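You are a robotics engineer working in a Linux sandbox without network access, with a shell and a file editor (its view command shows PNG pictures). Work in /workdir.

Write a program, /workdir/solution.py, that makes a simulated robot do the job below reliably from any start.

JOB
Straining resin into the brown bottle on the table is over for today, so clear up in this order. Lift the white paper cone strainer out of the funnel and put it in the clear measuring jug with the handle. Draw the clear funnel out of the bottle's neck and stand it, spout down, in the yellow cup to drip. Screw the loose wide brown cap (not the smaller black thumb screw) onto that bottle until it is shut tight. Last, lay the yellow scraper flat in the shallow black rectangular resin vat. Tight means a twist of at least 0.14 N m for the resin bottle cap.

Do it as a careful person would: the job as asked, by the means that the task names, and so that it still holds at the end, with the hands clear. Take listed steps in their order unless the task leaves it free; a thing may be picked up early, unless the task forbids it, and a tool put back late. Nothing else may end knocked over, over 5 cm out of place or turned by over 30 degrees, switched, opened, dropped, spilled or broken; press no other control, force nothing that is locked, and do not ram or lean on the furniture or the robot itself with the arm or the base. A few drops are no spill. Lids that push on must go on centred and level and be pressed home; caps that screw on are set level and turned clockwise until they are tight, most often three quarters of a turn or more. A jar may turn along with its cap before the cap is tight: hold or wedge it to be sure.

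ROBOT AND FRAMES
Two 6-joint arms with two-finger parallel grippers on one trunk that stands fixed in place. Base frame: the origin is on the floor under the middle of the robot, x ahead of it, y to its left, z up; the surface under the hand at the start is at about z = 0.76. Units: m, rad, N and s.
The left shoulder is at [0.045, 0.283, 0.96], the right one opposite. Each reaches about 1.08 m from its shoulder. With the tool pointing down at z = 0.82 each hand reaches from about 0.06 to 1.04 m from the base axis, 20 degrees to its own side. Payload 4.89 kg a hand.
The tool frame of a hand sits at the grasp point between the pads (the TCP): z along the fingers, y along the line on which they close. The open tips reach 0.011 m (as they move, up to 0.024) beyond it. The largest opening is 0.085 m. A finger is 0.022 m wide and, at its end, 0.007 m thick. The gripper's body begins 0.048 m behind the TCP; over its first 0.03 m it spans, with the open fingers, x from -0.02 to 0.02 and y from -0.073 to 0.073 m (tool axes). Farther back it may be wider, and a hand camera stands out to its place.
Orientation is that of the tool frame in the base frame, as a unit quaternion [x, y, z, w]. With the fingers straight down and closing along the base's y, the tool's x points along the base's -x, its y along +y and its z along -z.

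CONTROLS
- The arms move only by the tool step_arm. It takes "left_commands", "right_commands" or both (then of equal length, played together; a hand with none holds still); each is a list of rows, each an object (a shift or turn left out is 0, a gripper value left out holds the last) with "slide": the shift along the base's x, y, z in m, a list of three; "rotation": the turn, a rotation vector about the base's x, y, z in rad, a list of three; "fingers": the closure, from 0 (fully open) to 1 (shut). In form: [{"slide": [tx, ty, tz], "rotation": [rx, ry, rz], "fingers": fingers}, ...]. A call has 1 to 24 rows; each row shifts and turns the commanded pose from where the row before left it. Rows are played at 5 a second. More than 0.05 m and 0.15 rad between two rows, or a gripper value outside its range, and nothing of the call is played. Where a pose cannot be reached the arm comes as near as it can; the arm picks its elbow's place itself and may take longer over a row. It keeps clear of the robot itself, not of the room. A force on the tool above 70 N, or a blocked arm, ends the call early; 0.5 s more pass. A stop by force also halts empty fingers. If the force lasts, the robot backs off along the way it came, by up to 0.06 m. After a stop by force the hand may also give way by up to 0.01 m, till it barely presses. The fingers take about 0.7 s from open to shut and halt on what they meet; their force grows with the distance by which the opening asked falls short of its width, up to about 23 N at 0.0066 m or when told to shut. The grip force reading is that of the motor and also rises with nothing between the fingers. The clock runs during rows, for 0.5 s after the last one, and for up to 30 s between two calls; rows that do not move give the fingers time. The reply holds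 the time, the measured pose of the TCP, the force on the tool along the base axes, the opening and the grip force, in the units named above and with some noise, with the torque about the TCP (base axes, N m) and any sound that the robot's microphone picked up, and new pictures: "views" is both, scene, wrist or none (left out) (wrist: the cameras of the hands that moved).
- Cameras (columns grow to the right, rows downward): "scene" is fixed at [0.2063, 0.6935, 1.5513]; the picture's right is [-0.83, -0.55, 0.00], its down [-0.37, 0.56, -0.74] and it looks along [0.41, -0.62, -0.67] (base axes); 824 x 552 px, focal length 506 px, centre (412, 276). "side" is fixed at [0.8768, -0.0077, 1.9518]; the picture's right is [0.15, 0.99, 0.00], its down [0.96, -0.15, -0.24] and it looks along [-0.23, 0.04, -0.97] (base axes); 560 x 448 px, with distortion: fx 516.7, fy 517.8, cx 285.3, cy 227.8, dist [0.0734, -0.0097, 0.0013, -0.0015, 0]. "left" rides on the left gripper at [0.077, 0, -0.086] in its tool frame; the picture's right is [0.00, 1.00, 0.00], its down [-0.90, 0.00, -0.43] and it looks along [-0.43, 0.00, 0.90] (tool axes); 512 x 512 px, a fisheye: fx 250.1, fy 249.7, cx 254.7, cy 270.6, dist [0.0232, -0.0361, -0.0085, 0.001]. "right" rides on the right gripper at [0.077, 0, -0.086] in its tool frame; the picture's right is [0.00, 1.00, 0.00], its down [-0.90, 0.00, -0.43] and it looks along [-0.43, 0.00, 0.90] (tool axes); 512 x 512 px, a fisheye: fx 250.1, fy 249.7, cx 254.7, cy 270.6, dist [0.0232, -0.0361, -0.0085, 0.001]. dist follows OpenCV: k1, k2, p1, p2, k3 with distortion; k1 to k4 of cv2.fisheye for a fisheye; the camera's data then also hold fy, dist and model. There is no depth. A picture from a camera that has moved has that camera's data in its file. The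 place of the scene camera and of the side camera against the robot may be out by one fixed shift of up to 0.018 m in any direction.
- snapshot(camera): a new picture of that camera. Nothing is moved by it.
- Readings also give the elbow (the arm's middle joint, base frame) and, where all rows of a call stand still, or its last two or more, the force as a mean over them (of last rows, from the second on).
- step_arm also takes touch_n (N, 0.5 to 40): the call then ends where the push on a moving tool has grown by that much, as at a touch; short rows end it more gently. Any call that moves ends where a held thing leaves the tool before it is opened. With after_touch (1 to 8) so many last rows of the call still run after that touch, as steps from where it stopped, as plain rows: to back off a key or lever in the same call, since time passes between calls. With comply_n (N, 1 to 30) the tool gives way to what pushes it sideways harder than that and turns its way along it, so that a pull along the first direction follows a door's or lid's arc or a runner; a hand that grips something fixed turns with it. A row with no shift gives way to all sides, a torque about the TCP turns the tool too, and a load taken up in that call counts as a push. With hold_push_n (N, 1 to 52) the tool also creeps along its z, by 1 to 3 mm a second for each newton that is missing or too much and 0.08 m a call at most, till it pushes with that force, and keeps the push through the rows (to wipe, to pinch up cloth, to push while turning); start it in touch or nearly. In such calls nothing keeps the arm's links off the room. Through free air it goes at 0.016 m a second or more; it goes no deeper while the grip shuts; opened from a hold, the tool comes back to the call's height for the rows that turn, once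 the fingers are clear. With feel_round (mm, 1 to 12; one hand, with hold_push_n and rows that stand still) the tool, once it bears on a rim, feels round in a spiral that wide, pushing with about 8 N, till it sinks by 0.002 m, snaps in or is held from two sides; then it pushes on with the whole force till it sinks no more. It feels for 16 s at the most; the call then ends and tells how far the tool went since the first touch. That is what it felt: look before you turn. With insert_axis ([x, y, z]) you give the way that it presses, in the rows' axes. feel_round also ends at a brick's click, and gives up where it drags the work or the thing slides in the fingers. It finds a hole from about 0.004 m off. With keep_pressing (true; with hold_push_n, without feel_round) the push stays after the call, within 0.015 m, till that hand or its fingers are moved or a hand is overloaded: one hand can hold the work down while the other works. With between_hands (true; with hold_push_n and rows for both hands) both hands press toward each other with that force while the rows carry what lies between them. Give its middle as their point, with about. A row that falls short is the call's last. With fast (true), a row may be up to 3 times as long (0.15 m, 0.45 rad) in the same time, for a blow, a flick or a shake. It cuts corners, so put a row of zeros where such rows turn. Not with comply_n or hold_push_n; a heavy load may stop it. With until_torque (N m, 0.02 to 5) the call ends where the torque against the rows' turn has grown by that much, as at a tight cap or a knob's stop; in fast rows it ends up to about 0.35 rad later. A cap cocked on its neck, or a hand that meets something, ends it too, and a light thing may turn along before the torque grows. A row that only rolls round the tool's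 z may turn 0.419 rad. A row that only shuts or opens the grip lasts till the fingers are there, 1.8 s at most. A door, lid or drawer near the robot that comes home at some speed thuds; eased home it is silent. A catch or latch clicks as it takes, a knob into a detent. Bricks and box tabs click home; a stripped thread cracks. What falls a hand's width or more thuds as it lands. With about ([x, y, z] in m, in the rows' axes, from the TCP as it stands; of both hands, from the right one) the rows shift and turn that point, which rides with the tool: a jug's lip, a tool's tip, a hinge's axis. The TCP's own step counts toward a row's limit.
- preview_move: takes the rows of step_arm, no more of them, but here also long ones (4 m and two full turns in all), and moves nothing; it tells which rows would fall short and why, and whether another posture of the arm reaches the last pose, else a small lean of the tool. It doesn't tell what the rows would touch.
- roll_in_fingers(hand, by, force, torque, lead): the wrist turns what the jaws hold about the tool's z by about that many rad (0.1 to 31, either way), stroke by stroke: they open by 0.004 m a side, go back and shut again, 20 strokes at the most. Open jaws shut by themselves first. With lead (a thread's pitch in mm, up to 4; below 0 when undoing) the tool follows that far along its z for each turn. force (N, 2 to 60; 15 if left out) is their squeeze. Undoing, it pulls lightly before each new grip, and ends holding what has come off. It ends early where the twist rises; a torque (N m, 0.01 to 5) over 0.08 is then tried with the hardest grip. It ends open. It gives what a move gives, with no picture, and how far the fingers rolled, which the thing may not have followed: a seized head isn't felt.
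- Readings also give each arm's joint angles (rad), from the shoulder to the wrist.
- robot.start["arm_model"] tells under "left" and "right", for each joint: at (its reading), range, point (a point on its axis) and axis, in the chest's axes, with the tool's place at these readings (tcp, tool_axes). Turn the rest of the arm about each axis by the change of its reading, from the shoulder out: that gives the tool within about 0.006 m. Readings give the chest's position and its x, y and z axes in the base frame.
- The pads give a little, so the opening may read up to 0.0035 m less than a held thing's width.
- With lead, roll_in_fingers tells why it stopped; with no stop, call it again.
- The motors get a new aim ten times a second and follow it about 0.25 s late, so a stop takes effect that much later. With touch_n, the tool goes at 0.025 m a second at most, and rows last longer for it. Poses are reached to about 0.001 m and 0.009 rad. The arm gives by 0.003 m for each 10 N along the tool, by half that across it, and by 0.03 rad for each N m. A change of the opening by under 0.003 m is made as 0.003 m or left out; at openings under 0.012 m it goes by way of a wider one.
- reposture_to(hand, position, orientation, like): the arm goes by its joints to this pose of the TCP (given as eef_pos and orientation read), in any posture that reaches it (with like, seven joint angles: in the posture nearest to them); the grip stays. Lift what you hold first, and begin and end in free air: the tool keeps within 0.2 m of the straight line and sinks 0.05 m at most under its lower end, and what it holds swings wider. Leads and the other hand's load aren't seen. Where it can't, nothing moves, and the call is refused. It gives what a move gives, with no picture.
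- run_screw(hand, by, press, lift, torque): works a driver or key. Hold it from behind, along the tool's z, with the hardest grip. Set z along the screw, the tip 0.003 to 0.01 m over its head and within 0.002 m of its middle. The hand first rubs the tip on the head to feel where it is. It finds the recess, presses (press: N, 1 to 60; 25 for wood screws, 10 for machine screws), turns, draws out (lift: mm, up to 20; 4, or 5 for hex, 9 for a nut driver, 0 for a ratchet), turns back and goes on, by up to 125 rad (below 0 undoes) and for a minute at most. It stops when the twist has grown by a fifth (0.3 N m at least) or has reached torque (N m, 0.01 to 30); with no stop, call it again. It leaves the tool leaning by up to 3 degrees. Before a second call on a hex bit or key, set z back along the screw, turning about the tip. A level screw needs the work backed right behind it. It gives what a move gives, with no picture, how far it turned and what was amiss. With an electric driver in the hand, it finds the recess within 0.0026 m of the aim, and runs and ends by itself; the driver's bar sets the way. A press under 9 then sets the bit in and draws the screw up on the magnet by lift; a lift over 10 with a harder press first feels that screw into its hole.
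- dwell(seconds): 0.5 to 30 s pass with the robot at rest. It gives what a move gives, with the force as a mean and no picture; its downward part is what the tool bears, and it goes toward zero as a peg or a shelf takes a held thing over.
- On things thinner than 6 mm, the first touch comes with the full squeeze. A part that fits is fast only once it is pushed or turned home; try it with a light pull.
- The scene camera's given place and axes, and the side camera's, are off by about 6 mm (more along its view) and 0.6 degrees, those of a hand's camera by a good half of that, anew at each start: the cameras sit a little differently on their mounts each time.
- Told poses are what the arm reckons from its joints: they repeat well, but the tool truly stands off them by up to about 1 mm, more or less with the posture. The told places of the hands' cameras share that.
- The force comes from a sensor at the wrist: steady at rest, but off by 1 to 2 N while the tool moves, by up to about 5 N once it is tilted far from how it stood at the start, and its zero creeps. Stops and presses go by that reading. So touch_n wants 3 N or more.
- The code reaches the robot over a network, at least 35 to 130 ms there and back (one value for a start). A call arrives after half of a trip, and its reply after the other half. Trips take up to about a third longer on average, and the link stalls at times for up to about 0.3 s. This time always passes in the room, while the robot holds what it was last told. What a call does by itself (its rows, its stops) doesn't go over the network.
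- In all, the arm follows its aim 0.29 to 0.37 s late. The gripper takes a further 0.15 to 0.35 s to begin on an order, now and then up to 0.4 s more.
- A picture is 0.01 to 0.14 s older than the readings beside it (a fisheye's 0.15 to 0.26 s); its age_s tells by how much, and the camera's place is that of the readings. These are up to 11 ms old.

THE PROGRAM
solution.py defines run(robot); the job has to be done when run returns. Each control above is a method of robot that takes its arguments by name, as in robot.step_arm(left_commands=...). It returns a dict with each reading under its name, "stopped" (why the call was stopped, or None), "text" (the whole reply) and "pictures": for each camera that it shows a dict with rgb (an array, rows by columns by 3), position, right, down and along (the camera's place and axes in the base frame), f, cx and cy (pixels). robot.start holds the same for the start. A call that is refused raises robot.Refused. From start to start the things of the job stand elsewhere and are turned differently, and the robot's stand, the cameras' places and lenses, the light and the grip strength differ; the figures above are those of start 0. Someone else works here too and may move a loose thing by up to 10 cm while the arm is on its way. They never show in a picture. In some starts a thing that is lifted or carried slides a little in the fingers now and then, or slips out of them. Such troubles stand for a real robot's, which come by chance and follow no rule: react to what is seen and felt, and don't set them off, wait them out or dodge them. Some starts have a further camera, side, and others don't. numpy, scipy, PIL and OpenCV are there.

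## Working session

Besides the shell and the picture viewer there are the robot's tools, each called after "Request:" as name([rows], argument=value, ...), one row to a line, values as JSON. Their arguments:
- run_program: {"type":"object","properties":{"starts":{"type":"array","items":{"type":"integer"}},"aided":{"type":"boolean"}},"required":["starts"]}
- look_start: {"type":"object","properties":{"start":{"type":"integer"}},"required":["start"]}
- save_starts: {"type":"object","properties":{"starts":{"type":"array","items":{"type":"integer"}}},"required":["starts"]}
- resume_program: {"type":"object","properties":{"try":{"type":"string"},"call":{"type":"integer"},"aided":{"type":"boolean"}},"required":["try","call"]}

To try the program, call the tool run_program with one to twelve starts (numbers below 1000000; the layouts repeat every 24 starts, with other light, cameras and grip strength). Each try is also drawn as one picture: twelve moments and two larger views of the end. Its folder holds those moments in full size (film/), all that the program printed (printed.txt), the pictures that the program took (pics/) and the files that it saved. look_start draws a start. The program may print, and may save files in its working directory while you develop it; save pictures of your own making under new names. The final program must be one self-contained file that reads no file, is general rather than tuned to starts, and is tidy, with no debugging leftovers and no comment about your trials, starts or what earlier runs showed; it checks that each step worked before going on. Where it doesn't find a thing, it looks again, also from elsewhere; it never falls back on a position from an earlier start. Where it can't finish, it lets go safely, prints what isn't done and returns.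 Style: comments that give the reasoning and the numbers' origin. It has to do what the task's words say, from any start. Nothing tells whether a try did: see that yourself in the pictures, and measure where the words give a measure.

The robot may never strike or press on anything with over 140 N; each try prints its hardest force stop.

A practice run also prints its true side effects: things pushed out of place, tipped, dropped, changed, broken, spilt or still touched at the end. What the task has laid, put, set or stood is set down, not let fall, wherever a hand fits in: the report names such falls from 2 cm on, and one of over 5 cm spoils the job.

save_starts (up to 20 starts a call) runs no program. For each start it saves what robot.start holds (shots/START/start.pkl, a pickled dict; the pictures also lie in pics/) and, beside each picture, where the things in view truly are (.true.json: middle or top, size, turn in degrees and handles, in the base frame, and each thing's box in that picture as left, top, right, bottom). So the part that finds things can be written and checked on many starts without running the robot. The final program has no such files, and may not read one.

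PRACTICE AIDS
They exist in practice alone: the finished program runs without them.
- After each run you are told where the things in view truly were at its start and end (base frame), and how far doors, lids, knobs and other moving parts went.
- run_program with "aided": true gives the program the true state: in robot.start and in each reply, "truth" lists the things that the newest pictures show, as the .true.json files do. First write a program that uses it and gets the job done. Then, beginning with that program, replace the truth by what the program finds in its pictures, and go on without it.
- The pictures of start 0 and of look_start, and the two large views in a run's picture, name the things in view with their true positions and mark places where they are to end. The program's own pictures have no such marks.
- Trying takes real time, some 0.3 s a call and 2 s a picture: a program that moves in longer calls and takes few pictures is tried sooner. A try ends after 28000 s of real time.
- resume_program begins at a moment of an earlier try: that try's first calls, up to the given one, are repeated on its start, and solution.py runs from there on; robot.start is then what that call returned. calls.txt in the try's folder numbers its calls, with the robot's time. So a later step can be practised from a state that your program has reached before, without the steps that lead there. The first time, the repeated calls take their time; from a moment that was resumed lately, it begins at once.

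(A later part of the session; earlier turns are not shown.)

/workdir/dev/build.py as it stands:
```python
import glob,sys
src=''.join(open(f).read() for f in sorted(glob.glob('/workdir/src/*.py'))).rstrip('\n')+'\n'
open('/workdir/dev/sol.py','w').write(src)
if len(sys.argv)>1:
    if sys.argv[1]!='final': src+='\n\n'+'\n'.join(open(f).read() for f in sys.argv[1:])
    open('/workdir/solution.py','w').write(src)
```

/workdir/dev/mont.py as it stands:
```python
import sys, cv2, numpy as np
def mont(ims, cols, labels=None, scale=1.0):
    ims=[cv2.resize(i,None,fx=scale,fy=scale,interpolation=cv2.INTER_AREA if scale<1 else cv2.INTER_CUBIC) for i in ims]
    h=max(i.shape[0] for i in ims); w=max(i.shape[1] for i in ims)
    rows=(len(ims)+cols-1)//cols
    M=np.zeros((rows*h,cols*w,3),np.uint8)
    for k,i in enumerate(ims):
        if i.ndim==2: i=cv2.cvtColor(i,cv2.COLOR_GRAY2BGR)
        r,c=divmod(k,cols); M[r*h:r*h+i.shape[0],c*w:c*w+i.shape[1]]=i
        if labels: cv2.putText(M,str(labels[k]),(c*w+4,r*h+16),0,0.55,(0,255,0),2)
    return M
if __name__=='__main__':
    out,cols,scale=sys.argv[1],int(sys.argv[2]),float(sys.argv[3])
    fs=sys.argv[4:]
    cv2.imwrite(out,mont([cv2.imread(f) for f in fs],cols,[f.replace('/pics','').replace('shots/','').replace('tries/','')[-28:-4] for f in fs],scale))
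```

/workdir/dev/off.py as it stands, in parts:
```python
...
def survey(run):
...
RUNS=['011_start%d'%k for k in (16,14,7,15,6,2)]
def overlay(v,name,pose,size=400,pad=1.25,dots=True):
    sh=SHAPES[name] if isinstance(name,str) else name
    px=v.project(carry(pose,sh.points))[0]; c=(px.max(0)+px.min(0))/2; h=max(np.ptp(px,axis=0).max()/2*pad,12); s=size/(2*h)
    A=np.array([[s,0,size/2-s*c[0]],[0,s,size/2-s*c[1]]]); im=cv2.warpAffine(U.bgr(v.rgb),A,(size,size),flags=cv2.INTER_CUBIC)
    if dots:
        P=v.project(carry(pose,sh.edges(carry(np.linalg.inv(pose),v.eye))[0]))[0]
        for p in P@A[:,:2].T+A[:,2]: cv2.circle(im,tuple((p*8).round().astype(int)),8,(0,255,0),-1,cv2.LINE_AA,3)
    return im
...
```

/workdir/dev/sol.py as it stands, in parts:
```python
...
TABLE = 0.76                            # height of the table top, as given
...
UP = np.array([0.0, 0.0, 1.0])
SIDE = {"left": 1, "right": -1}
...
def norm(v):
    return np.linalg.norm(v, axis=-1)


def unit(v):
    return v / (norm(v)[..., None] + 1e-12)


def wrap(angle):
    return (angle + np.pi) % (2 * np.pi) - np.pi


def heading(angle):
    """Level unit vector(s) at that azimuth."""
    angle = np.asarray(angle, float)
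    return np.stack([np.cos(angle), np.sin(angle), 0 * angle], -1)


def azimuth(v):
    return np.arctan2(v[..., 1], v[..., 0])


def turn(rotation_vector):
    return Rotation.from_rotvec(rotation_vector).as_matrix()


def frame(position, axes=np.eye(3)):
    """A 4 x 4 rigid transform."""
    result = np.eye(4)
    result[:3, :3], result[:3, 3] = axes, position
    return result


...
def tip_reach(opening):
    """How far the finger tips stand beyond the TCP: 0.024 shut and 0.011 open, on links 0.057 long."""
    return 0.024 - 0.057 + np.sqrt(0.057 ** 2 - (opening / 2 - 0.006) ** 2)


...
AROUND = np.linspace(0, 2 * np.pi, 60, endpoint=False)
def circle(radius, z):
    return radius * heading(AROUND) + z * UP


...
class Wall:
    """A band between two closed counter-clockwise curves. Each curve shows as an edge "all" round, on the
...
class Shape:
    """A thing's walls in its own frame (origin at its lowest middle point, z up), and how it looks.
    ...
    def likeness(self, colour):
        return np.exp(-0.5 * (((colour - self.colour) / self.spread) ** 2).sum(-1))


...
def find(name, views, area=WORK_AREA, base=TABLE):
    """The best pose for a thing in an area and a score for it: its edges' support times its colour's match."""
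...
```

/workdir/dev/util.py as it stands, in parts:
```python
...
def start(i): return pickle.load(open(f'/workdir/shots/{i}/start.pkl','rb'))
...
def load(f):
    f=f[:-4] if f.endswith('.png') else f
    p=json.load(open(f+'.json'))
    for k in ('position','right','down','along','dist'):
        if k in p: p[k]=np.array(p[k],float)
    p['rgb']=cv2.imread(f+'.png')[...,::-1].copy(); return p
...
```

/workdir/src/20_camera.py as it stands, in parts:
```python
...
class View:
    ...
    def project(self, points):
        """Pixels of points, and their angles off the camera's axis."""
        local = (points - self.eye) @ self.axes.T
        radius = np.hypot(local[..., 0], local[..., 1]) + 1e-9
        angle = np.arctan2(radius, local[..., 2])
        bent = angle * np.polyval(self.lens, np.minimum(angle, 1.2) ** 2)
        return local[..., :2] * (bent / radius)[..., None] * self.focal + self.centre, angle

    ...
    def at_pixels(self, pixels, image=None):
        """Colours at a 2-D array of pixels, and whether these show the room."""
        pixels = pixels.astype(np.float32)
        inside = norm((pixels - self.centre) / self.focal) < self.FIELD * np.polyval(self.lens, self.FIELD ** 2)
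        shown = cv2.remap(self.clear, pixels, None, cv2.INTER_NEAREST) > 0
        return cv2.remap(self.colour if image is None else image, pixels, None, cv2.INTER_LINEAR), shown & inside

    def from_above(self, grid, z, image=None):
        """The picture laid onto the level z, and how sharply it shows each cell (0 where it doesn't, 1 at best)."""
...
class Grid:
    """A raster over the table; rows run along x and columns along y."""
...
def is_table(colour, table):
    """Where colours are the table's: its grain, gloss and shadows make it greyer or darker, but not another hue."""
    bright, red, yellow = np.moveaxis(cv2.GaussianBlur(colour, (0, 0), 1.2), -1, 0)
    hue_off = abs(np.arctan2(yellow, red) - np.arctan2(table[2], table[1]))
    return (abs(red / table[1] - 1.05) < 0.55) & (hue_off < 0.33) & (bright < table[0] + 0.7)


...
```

View /workdir/out/m1.png

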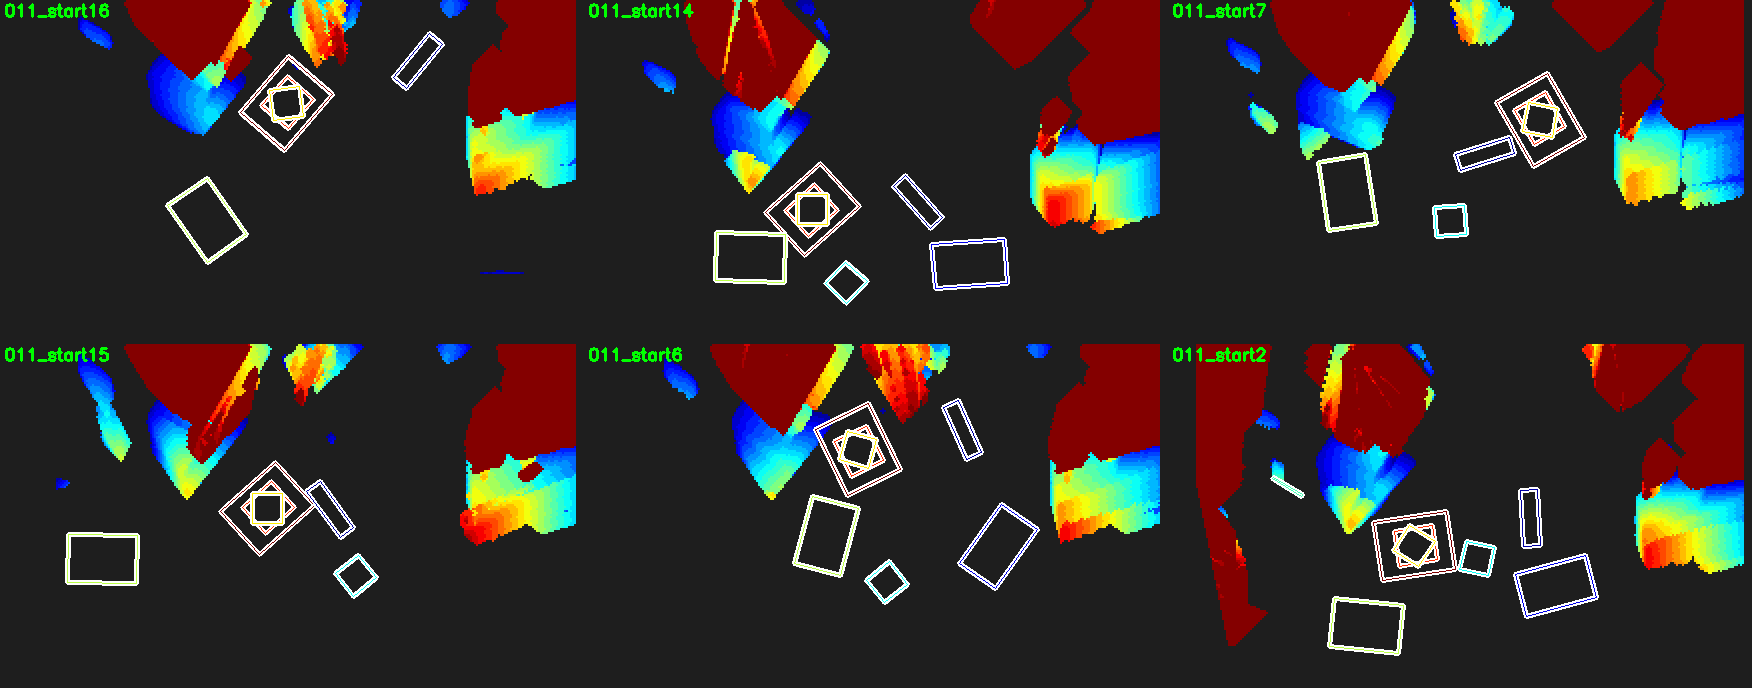

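```bash
cd /workdir; cat > src/40_room.py <<'EOF'
# ---------------------------------------------------------------------------------------------
# What else stands in the way
# ---------------------------------------------------------------------------------------------

def clutter_heights(views, table):
    """How high other things may stand on the table, as (grid, heights).

    Space through which any view shows the bare table is empty. What is left over, from the table up,
    holds the things, and errs on the safe side.
    """
    grid = Grid(WORK_AREA, 0.005)
    masks = [is_table(view.colour, table).astype(np.float32) for view in views]
    heights, solid = np.zeros(grid.shape), None
    for level in np.arange(0.005, 0.24, 0.01):
        bare, seen = np.zeros(grid.shape), np.zeros(grid.shape)
        for view, mask in zip(views, masks):
            share, sharpness = view.from_above(grid, TABLE + level, mask)
            bare += (sharpness > 0.02) & (share > 0.9)
            seen += sharpness > 0.02
        if solid is None:
            # The floor round the table is not bare table either, but nothing stands there.
            top = np.argwhere(ndimage.binary_opening(bare > 0.6 * seen, iterations=4))[:, ::-1].astype(np.int32)
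            top = cv2.fillConvexPoly(np.zeros(grid.shape, np.uint8), cv2.convexHull(top), 1)
            solid = np.maximum.accumulate(ndimage.binary_erosion(top, iterations=4), 0)
        solid &= ndimage.binary_opening((seen > 0) & (bare == 0))
        heights[solid] = level + 0.005
    return grid, heights


# The work lamp's white shade hangs over the table, at the height of the wrists: a cone with its rim down.
LAMP = Shape([Wall(circle(0.187, 0.0), circle(0.045, 0.14), "near", None)], circle(0.187, 0.0), *WHITE)
LAMP_RIM = 1.20


def find_lamp(views):
    """The pose of the lamp's shade (None if none is seen): a cone that is white inside its flanks, and not outside."""
    places = np.stack(np.meshgrid(np.arange(0.8, 1.35, 0.015), np.arange(-0.7, 0.7, 0.015), [LAMP_RIM]), -1)
    places = places.reshape(-1, 3)
    heights, shares = (np.ravel(a) for a in np.meshgrid(np.linspace(0.02, 0.12, 5), np.linspace(-1, 1, 8)))
    radii = np.interp(heights, [0, 0.14], [0.187, 0.045])
    total = np.zeros(len(places))
    for view in views:
        across = unit(np.cross(places - view.eye, UP))[:, None]
        for sign, offsets in ((1, shares * (radii - 0.015)), (-1, np.sign(shares) * (radii + 0.03))):
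            colour, shown = view.at_pixels(view.project(places[:, None] + offsets[:, None] * across
                                                        + heights[:, None] * UP)[0])
            total += sign * ((LAMP.likeness(colour) - 0.5) * shown).mean(1)
    pose, support = fit(LAMP, frame(places[total.argmax()]), views, ON_LEVEL + [0, 0, 0.01, 0, 0, 0], 0.03)
    return pose, support, total.max()


EOF
cat >> /tmp/t.py <<'EOF'
L=[]
for r in RUNS:
    V,table,M=survey(r); t=time.time(); p,s,tt=find_lamp(V); print(r,p[:3,3].round(3),round(s,2),round(tt,2),time.time()-t, (p[:2,3]-find('cap',V)[0][:2,3]).round(3))
    if r in RUNS[:2]: L+=[overlay(V[k],LAMP,p,432,1.5) for k in (3,9)]
cv2.imwrite('out/m1.png',np.vstack([mont(ims,3,RUNS),mont(L,4)]))
EOF
python /tmp/t.py
```

```text
0.6099152565002441
0.5992975234985352
0.5928630828857422
0.6009645462036133
0.5966062545776367
0.5884170532226562
011_start16 [ 1.083 -0.192  1.2  ] 0.86 1.95 0.3959176540374756 [ 0.152 -0.104]
011_start14 [ 0.981 -0.142  1.199] 0.84 1.79 0.4021267890930176 [ 0.152 -0.105]
011_start7 [ 1.031 -0.142  1.199] 0.82 1.83 0.4114418029785156 [ 0.151 -0.103]
011_start15 [ 1.083 -0.194  1.199] 0.83 1.88 0.41051602363586426 [ 0.153 -0.104]
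011_start6 [ 1.08  -0.192  1.198] 0.83 1.9 0.42849087715148926 [ 0.153 -0.103]
011_start2 [ 0.983 -0.193  1.199] 0.87 2.01 0.43126511573791504 [ 0.153 -0.103]Traceback (most recent call last):
  File "/tmp/t.py", line 21, in <module>
    cv2.imwrite('out/m1.png',np.vstack([mont(ims,3,RUNS),mont(L,4)]))
                             ~~~~~~~~~^^^^^^^^^^^^^^^^^^^^^^^^^^^^^^
    return _nx.concatenate(arrs, 0, dtype=dtype, casting=casting)
           ~~~~~~~~~~~~~~~^^^^^^^^^^^^^^^^^^^^^^^^^^^^^^^^^^^^^^^
ValueError: all the input array dimensions except for the concatenation axis must match exactly, but along dimension 1, the array at index 0 has size 1752 and the array at index 1 has size 1728
```

View /workdir/out/m1.png

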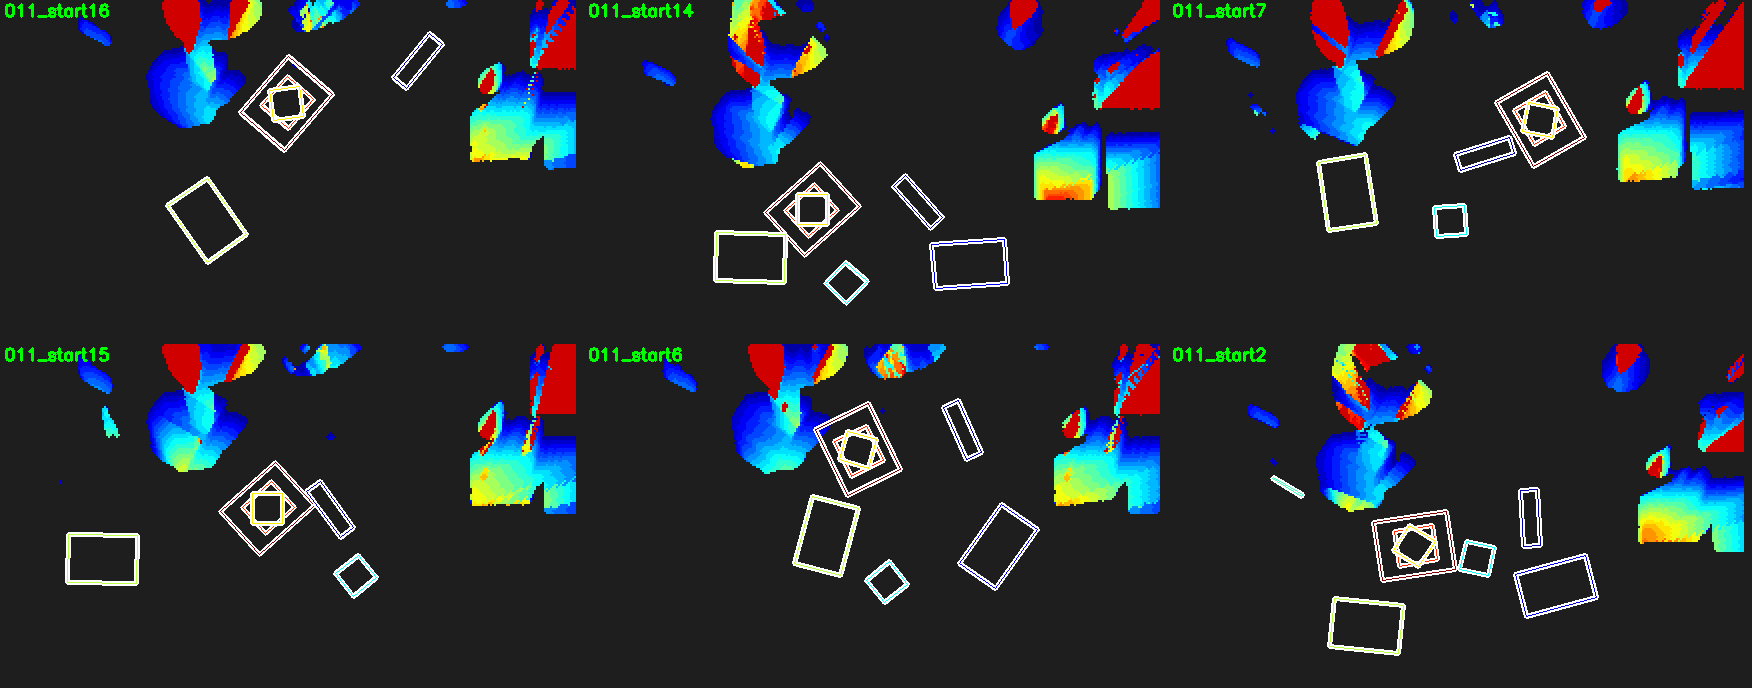

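```bash
cd /workdir; python - <<'EOF'
import pickle,numpy as np
s=pickle.load(open('shots/0/start.pkl','rb'))
for h in ('left','right'):
    m=s['arm_model'][h]
    for j in m['joints'] if isinstance(m,dict) and 'joints' in m else m: print(h,j)
    if isinstance(m,dict): print({k:v for k,v in m.items() if k!='joints'})
EOF
head -c 1500 runs/007_start0/calls.txt; echo; cat runs/010_start0/solution.py | tail -32; cat runs/010_start0/printed.txt | tail -12 | cut -c1-250
```

```text
left at
left range
left point
left axis
left slides
left tcp
left tool_axes
{'at': [0.11222, -0.04503, 0.0, 1.44391, 1.39888, 1.57097, 0.11205], 'range': [[-2.96706, 2.96706], [-1.65806, 1.95477], [0.0, 0.0], [0.03491, 2.86234], [-1.15192, 4.76475], [-2.96706, 2.96706], [-3.05433, 3.05433]], 'point': [[0.06, 0.42, 0.0], [0.0446, 0.2829, 0.0], [0.0446, 0.2829, 0.0], [0.0402, 0.4152, 0.4246], [0.424, 0.3719, 0.4916], [0.4098, 0.2457, 0.4916], [0.5091, 0.2346, 0.3916]], 'axis': [[0.0, 0.0, -1.0], [0.112, 0.9937, 0.0], [0.0, 0.0, 0.0], [0.112, 0.9937, 0.0], [-0.112, -0.9937, 0.0], [0.9937, -0.112, 0.0], [0.0, -0.0002, 1.0]], 'slides': [False, False, False, False, False, False, False], 'tcp': [0.5091, 0.2346, 0.2496], 'tool_axes': [[-1.0, 0.0001, 0.0], [0.0001, 1.0, 0.0002], [0.0, 0.0002, -1.0]]}
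right at
right range
right point
right axis
right slides
right tcp
right tool_axes
{'at': [0.04049, 0.07156, 0.0, 1.38265, 1.45368, 1.5708, 0.04119], 'range': [[-2.96706, 2.96706], [-1.65806, 1.95477], [0.0, 0.0], [0.03491, 2.86234], [-1.15192, 4.76475], [-2.96706, 2.96706], [-3.05433, 3.05433]], 'point': [[0.06, -0.42, 0.0], [0.0544, -0.2821, 0.0], [0.0544, -0.2821, 0.0], [0.0901, -0.4118, 0.4239], [0.4791, -0.396, 0.4695], [0.474, -0.2691, 0.4695], [0.5738, -0.265, 0.3694]], 'axis': [[0.0, 0.0, 1.0], [-0.0405, 0.9992, 0.0], [0.0, 0.0, 0.0], [-0.0405, 0.9992, 0.0], [0.0405, -0.9992, 0.0], [-0.9992, -0.0405, 0.0005], [-0.0005, 0.0, -1.0]], 'slides': [False, False, False, False, False, False, False], 'tcp': [0.5738, -0.265, 0.2274], 'tool_axes': [[-1.0, 0.0007, 0.0005], [0.0007, 1.0, 0.0], [-0.0005, 0.0, -1.0]]}
1 3.5 s step_arm
2 4.6 s step_arm
3 6.3 s step_arm
4 7.8 s step_arm
5 9.3 s step_arm
6 13.8 s dwell
7 15.1 s step_arm
8 16.7 s dwell
9 16.8 s snapshot
10 18.2 s step_arm
11 18.3 s snapshot
12 21.4 s step_arm
13 23.9 s step_arm
14 25.2 s step_arm
15 26.7 s step_arm
16 30.2 s step_arm
17 33.8 s step_arm
18 34.9 s step_arm
19 35.9 s dwell
20 36.0 s snapshot
21 38.0 s step_arm
22 39.6 s step_arm
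23 40.7 s step_arm
24 41.8 s dwell
25 41.9 s snapshot
26 43.0 s step_arm
27 45.1 s step_arm
28 46.1 s step_arm
29 47.2 s dwell
30 47.3 s snapshot
31 48.4 s step_arm
32 52.7 s step_arm
33 53.7 s dwell
34 53.8 s snapshot
35 55.3 s step_arm
36 55.4 s snapshot
37 56.9 s step_arm
38 56.9 s snapshot
39 58.4 s step_arm
40 58.5 s snapshot
41 61.7 s step_arm
42 61.8 s snapshot
43 63.7 s step_arm
44 63.8 s snapshot
45 65.6 s step_arm
46 65.6 s snapshot
47 66.5 s step_arm
48 67.8 s step_arm
49 67.9 s snapshot
50 69.4 s step_arm
51 69.5 s snapshot
52 72.4 s step_arm
53 74.3 s step_arm
54 75.3 s dwell
55 75.4 s snapshot
56 77.1 s step_arm
57 77.2 s snapshot
58 78.7 s step_arm
59 79.7 s dwell
60 79.8 s snapshot
61 81.7 s step_arm
62 81.8 s snapshot
63 83.2 s step_arm
64 83.2 s snapshot

    if R[1,0]<0: R=R@Rz(np.pi)
    p=apex+g+0.004*z
    b.move('left',[*(p-0.07*z)[:2],1.13],R,fingers=F(0.03)); b.move('left',p-0.07*z,R)
    b.move('left',p,R,step=0.015)
    print('theta',round(np.degrees(th)%360))
    return p,R,apex,yaw
def log(b,tag,c0,yaw,names=('funnel',),cam='left'):
    T=things(b.r.snapshot(camera=cam))
    if 'funnel' not in T: T=things(b.r.snapshot(camera='scene'))
    out=[]
    for n in names:
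        f=T.get(n)
        out.append(None if f is None else ((Rz(-yaw)@(np.array(f['centre'])-c0)*1000).round().astype(int).tolist(),f['tilt'],round(f['yaw']-np.degrees(yaw))))
    print(tag,'t',b.last['time'],out,b.last['left_width'])
def show(b,tag,names,cam):
    T=things(b.r.snapshot(camera=cam))
    print(tag,[(T[n]['centre'],T[n]['tilt'],T[n]['yaw']) for n in names if n in T])
    return T
N=['grey resin bottle','resin bottle cap']
def run(robot):
    quiet()
    b=Bot(robot)
    b.grip('right',F(0.06)); show(b,'open',N,'left')
    b.last=robot.step_arm(right_commands=[{'rotation':[0,0,0.4]}]*12); show(b,'back',N,'left')
    b.grip('right',1)
    b.last=robot.step_arm(right_commands=[{}]*5,hold_push_n=20); print(b.last['right_eef_pos'],b.last['right_moment'])
    for k in range(30):
        b.last=robot.step_arm(right_commands=[{'rotation':[0,0,-0.05]}]*3,hold_push_n=20,until_torque=0.2)
        print(k,b.last['right_joint angles'][-1],b.last['right_eef_pos'][2],b.last['right_moment'][2],b.last['stopped'],end=' ')
        show(b,'',N,'left')
        if b.last['stopped'] or b.last['right_moment'][2]>0.3: break
    print(b.last['text'][-500:])
, 0.4242, 1.363]
right_eef_pos: [0.7367, -0.0325, 0.9241]
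right_orientation: [0.934, 0.358, 0.003, -0.002]
right_force: [0.7, 0.3, 20.1]
right_moment: [-0.13, 0.02, 0.22]
right_width: 0.0429
right_finger_force: 22.7
right_joint angles: [0.346, 0.75, 0.0, 1.093, 1.848, 1.566, 2.754]
right_elbow: [0.33, -0.315, 1.2709]
right joints allow a turn about the tool's z of: [0.175, -5.76]
chest position: [-0.0004, 0.0001, 0.96]
chest axes: [[1.0, 0.0, 0.0005], [0.0, 1.0, -0.0001], [-0.0005, 0.0001, 1.0]]
```

```bash
cd /workdir; python - <<'EOF'
s=open('/workdir/src/40_room.py').read()
s=s.replace('''    return pose, support, total.max()
''','''    return pose if support > 0.3 else None


# Solids that enclose each thing, in its own frame: lower radius, upper radius, from z, to z, and half the
# length and width of a rectangle that the round section is swept over. The jug's takes in its handle, at any yaw.
BULK = {
    "strainer": [(0.006, 0.093, 0.0, 0.125, 0, 0)],
    "funnel": [(0.007, 0.007, 0.0, 0.025, 0, 0), (0.009, 0.048, 0.025, 0.086, 0, 0)],
    "bottle": [(0.0375, 0.0375, 0.0, 0.135, 0, 0), (0.022, 0.022, 0.135, 0.173, 0, 0)],
    "jug": [(0.085, 0.1, 0.0, 0.145, 0, 0)],
    "cup": [(0.028, 0.037, 0.0, 0.1, 0, 0)],
    "cap": [(0.0215, 0.0215, 0.0, 0.022, 0, 0)],
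    "vat": [(0.01, 0.01, 0.0, 0.027, 0.08, 0.045)],
    "scraper": [(0.011, 0.011, 0.0, 0.01, 0.06, 0.008)],
    "lamp": [(0.19, 0.05, 0.0, 0.15, 0, 0), (0.05, 0.05, -0.09, 0.0, 0, 0)],
    "lamp stand": [(0.02, 0.02, -0.07, 0.0, 0.15, 0.25)],
}


def bulk_points(name, extra=0.0):
    """Points on the outside of a thing's bulk, grown by extra."""
    round_about = heading(AROUND[2::5])
    return np.concatenate([round_about * (radius + extra) + np.sign(round_about) * [x, y, 0] + z * UP
                           for low, high, bottom, top, x, y in BULK[name]
                           for radius, z in ((low, bottom), ((low + high) / 2, (bottom + top) / 2), (high, top + extra))])


def bulk_distance(name, pose, points):
    """Signed distance of points from a thing's bulk."""
    local = (points - pose[:3, 3]) @ pose[:3, :3]
    nearest = np.inf
    for low, high, bottom, top, x, y in BULK[name]:
        out = np.hypot(np.maximum(abs(local[..., 0]) - x, 0), np.maximum(abs(local[..., 1]) - y, 0))
        up, tall, flare = local[..., 2] - bottom, top - bottom, high - low
        past_end = abs(up - tall / 2) - tall / 2
        to_end = np.hypot(np.maximum(out - np.where(up < tall / 2, low, high), 0), past_end)
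        share = np.clip(((out - low) * flare + up * tall) / (flare ** 2 + tall ** 2), 0, 1)
        past_flank = out - low - share * flare
        distance = np.minimum(to_end, np.hypot(past_flank, up - share * tall))
        nearest = np.minimum(nearest, np.where((past_flank < 0) & (past_end < 0), -distance, distance))
    return nearest


class Clutter:
    """Distances from the things on the table that are no part of the job."""

    CELL = 0.01

    def __init__(self, grid, heights):
        self.origin = np.r_[grid.origin + grid.step / 2, TABLE + self.CELL / 2]
        heights = heights.reshape(len(heights) // 2, 2, -1, 2).max((1, 3))
        solid = (heights[..., None] > (np.arange(36) + 0.5) * self.CELL) & (heights[..., None] > 0.015)
        solid[-1, -1, 0] = True         # a far corner, so that distances are defined on a bare table too
        outside, inside = (ndimage.distance_transform_edt(part) for part in (~solid, solid))
        self.field = np.where(solid, 0.5 - inside, outside - 0.5) * self.CELL

    def distance(self, points):
        return ndimage.map_coordinates(self.field, np.moveaxis((points - self.origin) / self.CELL, -1, 0),
                                       order=1, mode="nearest")
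''')
open('/workdir/src/40_room.py','w').write(s)
EOF
cat > src/50_arm.py <<'EOF'
# ---------------------------------------------------------------------------------------------
# The arms' shape and reach
# ---------------------------------------------------------------------------------------------
# A hand's pose is six numbers: the TCP, a yaw about the vertical, and the fingers' lean from straight down
# (its direction in the yawed axes times its angle). Going straight between two poses of equal lean keeps a
# held thing upright, and since the yaw is not wrapped, it never takes the last joint through its stop.

DOWN = np.diag([-1.0, 1.0, -1.0])
CAMERA = np.array([0.077, 0.0, -0.086])     # in the tool frame, as given
CAMERA_LEAN = 0.445                         # of its axis towards the fingers, as given


def leaning(lean):
    return turn(np.stack([lean[..., 1], -lean[..., 0], 0 * lean[..., 0]], -1))


def tools_of(poses):
    """Tool frames (n, 4, 4) of poses (n, 6)."""
    poses = np.atleast_2d(poses)
    tools = np.tile(np.eye(4), (len(poses), 1, 1))
    tools[:, :3, :3] = turn(poses[:, 3:4] * UP) @ leaning(poses[:, 4:]) @ DOWN
    tools[:, :3, 3] = poses[:, :3]
    return tools


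def tool_of(pose):
    return tools_of(pose)[0]


class Posture:
    """Where an arm's joints lie for tool frames (n, 4, 4), elbow up. Lengths are those of arm_model."""

    def __init__(self, hand, tools):
        side, pointing = SIDE[hand], tools[:, :3, 2]
        self.base = np.array([0.06, side * 0.42, 0.96])
        self.wrist = tools[:, :3, 3] - 0.242 * pointing
        out = norm((self.wrist - self.base)[:, :2])
        # The forearm swings in an upright plane, and the wrist stands 0.134 off it, towards the robot's middle.
        self.plane = azimuth(self.wrist - self.base) + side * np.arcsin(np.minimum(0.134 / out, 1))
        self.outward = side * heading(self.plane + np.pi / 2)
        stub = unit(np.cross(pointing, side * self.outward))
        self.bend = self.wrist - 0.1 * stub
        self.fore = self.bend + 0.134 * self.outward
        span, direction = norm(self.fore - self.base), unit(self.fore - self.base)
        along = (0.425 ** 2 - 0.392 ** 2 + span ** 2) / (2 * span)
        rise = np.sqrt(np.maximum(0.425 ** 2 - along ** 2, 0))
        self.elbow = self.base + along[:, None] * direction + rise[:, None] * np.cross(direction, side * self.outward)
        self.roll = np.arctan2((np.cross(stub, tools[:, :3, 0]) * pointing).sum(1), -(stub * tools[:, :3, 0]).sum(1))
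        # Room left before the arm is stretched or folded, or the wrist's axes line up; scaled like a clearance.
        self.slack = np.min([2 * (0.808 - span), span - 0.22, out - 0.2,
                             0.3 * (0.93 - abs((pointing * self.outward).sum(1)))], 0)


def poses_of(hand, tools):
    """Poses (n, 6) of tool frames, with the yaw that the last joint can take."""
    tools = np.reshape(tools, (-1, 4, 4))
    pointing, posture = tools[:, :3, 2], Posture(hand, tools)
    angle = np.arccos(np.clip(-pointing[:, 2], -1, 1))
    upright = np.swapaxes(leaning(angle[:, None] * unit(pointing[:, :2])), 1, 2) @ tools[:, :3, :3] @ DOWN
    yaw = posture.plane + posture.roll + wrap(azimuth(upright[:, :, 0]) - posture.plane - posture.roll)
    return np.c_[tools[:, :3, 3], yaw, angle[:, None] * heading(azimuth(pointing) - yaw)[:, :2]]


def shifted(poses, shift):
    """Poses moved by a shift in the base frame."""
    return poses + np.concatenate([shift, np.zeros(np.shape(shift))], -1)


def backed(poses, distance):
    """Poses drawn back along the fingers."""
    return shifted(poses, -distance * tools_of(poses)[:, :3, 2].reshape(np.shape(poses)[:-1] + (3,)))


# Spheres (x, y, z, radius in the tool frame) round the gripper's body, its camera and the block opposite.
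GRIPPER = np.array([(0, 0.05, -0.075, 0.021), (0, -0.05, -0.075, 0.021), (0, 0, -0.09, 0.038), (0, 0, -0.125, 0.04),
                    (0, 0, -0.16, 0.04), (0.083, 0.008, -0.1, 0.025), (0.083, -0.008, -0.1, 0.025),
                    (0.05, 0, -0.115, 0.02), (-0.04, 0, -0.104, 0.026)])


def finger_spheres(opening):
    tip, half = tip_reach(opening), opening / 2
    return np.array([(0, side * (half + out), tip - back, radius) for side in (-1, 1)
                     for out, back, radius in ((0.004, 0.01, 0.011), (0.006, 0.03, 0.012), (0.015, 0.052, 0.018))])


class Body:
    """Spheres (n, k, 4) that enclose an arm at n poses: its links, its gripper, and its fingers with their load."""

    def __init__(self, hand, poses, opening, load=np.zeros((0, 3))):
        poses = np.atleast_2d(poses)
        tools = tools_of(poses)
        arm = Posture(hand, tools)
        shoulder, upper_end = (point - 0.138 * arm.outward for point in (arm.base, arm.elbow))

        def link(a, b, count, radius):
            centres = np.linspace(a, b, count, axis=1)
            return np.dstack([centres, np.full(centres.shape[:2], radius)])

        def on_tool(spheres):
            centres = np.einsum("nij,kj->nki", tools[:, :3, :3], spheres[:, :3]) + tools[:, None, :3, 3]
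            return np.dstack([centres, np.tile(spheres[:, 3], (len(poses), 1))])

        self.forearm = link(arm.elbow, arm.fore, 8, 0.05)
        self.links = np.hstack([link(shoulder, upper_end, 6, 0.062), link(upper_end, arm.elbow, 3, 0.065), self.forearm,
                                link(arm.fore + 0.015 * arm.outward, arm.bend, 4, 0.046),
                                link(arm.bend + 0.15 * (arm.bend - arm.wrist), arm.wrist, 3, 0.046),
                                link(arm.wrist - 0.018 * tools[:, :3, 2], arm.wrist + 0.05 * tools[:, :3, 2], 3, 0.044)])
        self.gripper = on_tool(GRIPPER)
        self.front = on_tool(np.r_[finger_spheres(opening), np.c_[load, np.full(len(load), 0.002)]])
        self.all = np.hstack([self.links, self.gripper, self.front])
        roll = poses[:, 3] - arm.plane
        roll += wrap(arm.roll - roll)
        self.slack = np.minimum(arm.slack, 0.3 * (2.98 - abs(roll)))        # the last joint stops at 3.05


def gap(first, second):
    """The least gap between two sets of spheres, for each of n poses."""
    a, b = first[..., :3], second[..., :3]
    squares = (a ** 2).sum(2)[:, :, None] + (b ** 2).sum(2)[:, None] - 2 * a @ np.swapaxes(b, 1, 2)
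    return (np.sqrt(np.maximum(squares, 0)) - first[:, :, None, 3] - second[:, None, :, 3]).min((1, 2))


def crowding(clearance):
    """What a clearance costs in choosing between ways: nothing from 0.05 on, 1 at nought, and steeply more below."""
    return (np.maximum(0.05 - clearance, 0) / 0.05) ** 2 + BLOCKED * (clearance < 0) * (1 - clearance)


BLOCKED = 100.0


def spaced(corners, step, swing):
    """Poses along straight lines through the corners, no more than a step and a swing apart."""
    result = [corners[0]]
    for a, b in zip(corners, corners[1:]):
        need = max(norm(b[:3] - a[:3]) / step, (abs(b[3] - a[3]) + norm(b[4:] - a[4:])) / swing)
        result.extend(np.linspace(a, b, int(need) + 2)[1:])
    return np.array(result)


EOF
cat > /tmp/t.py <<'EOF'
exec(open('/workdir/dev/off.py').read())
for k in range(0,12,3):
    s=U.start(k)
    for h in SIDE:
        T=frame(s[h+'_eef_pos'],Rotation.from_quat(s[h+'_orientation']).as_matrix()); P=Posture(h,T[None]); print(h,(P.elbow[0]-s[h+'_elbow']).round(4),P.roll.round(3),s[h+'_joint angles'][-1],poses_of(h,T).round(3))
rng=np.random.default_rng(0); p=np.c_[rng.uniform(.5,.8,500),rng.uniform(-.2,.4,500),rng.uniform(.8,1,500),rng.uniform(-2,2,500),rng.uniform(-.7,.7,(500,2))]
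q=poses_of('left',tools_of(p)); print(abs(tools_of(q)-tools_of(p)).max(),np.sort(abs(q-p).max(1))[-20:].round(2))
t=time.time(); b=Body('left',p,0.05); print(b.all.shape,time.time()-t); t=time.time(); gap(b.all,b.all[:1]); print(time.time()-t)
EOF
python /tmp/t.py
```

```text
left [ 0.0009  0.007  -0.0005] [0.112] 0.112 [[ 0.509  0.235  1.21   0.     0.    -0.   ]]
right [-0.     -0.0068 -0.0002] [-0.042] 0.042 [[ 0.574 -0.265  1.188 -0.002  0.     0.   ]]
left [ 0.0009  0.0068 -0.0001] [0.099] 0.098 [[ 0.546  0.237  1.174  0.     0.    -0.   ]]
right [ 0.0015 -0.0065 -0.0001] [-0.186] 0.187 [[ 0.525 -0.196  1.184  0.     0.     0.   ]]
left [ 0.0014  0.0069 -0.    ] [0.183] 0.183 [[ 0.524  0.198  1.174 -0.     0.     0.   ]]
right [ 0.0015 -0.0071 -0.0003] [-0.128] 0.129 [[ 0.513 -0.226  1.171  0.002 -0.002 -0.002]]
left [0.001  0.0071 0.0004] [0.08] 0.08 [[ 0.502  0.25   1.142  0.     0.    -0.   ]]
right [ 0.0013 -0.007  -0.    ] [-0.173] 0.173 [[ 0.523 -0.203  1.166 -0.     0.002  0.002]]
2.699229728619912e-15 [0. 0. 0. 0. 0. 0. 0. 0. 0. 0. 0. 0. 0. 0. 0. 0. 0. 0. 0. 0.]
(500, 42, 4) 0.0017066001892089844
0.0215146541595459
```

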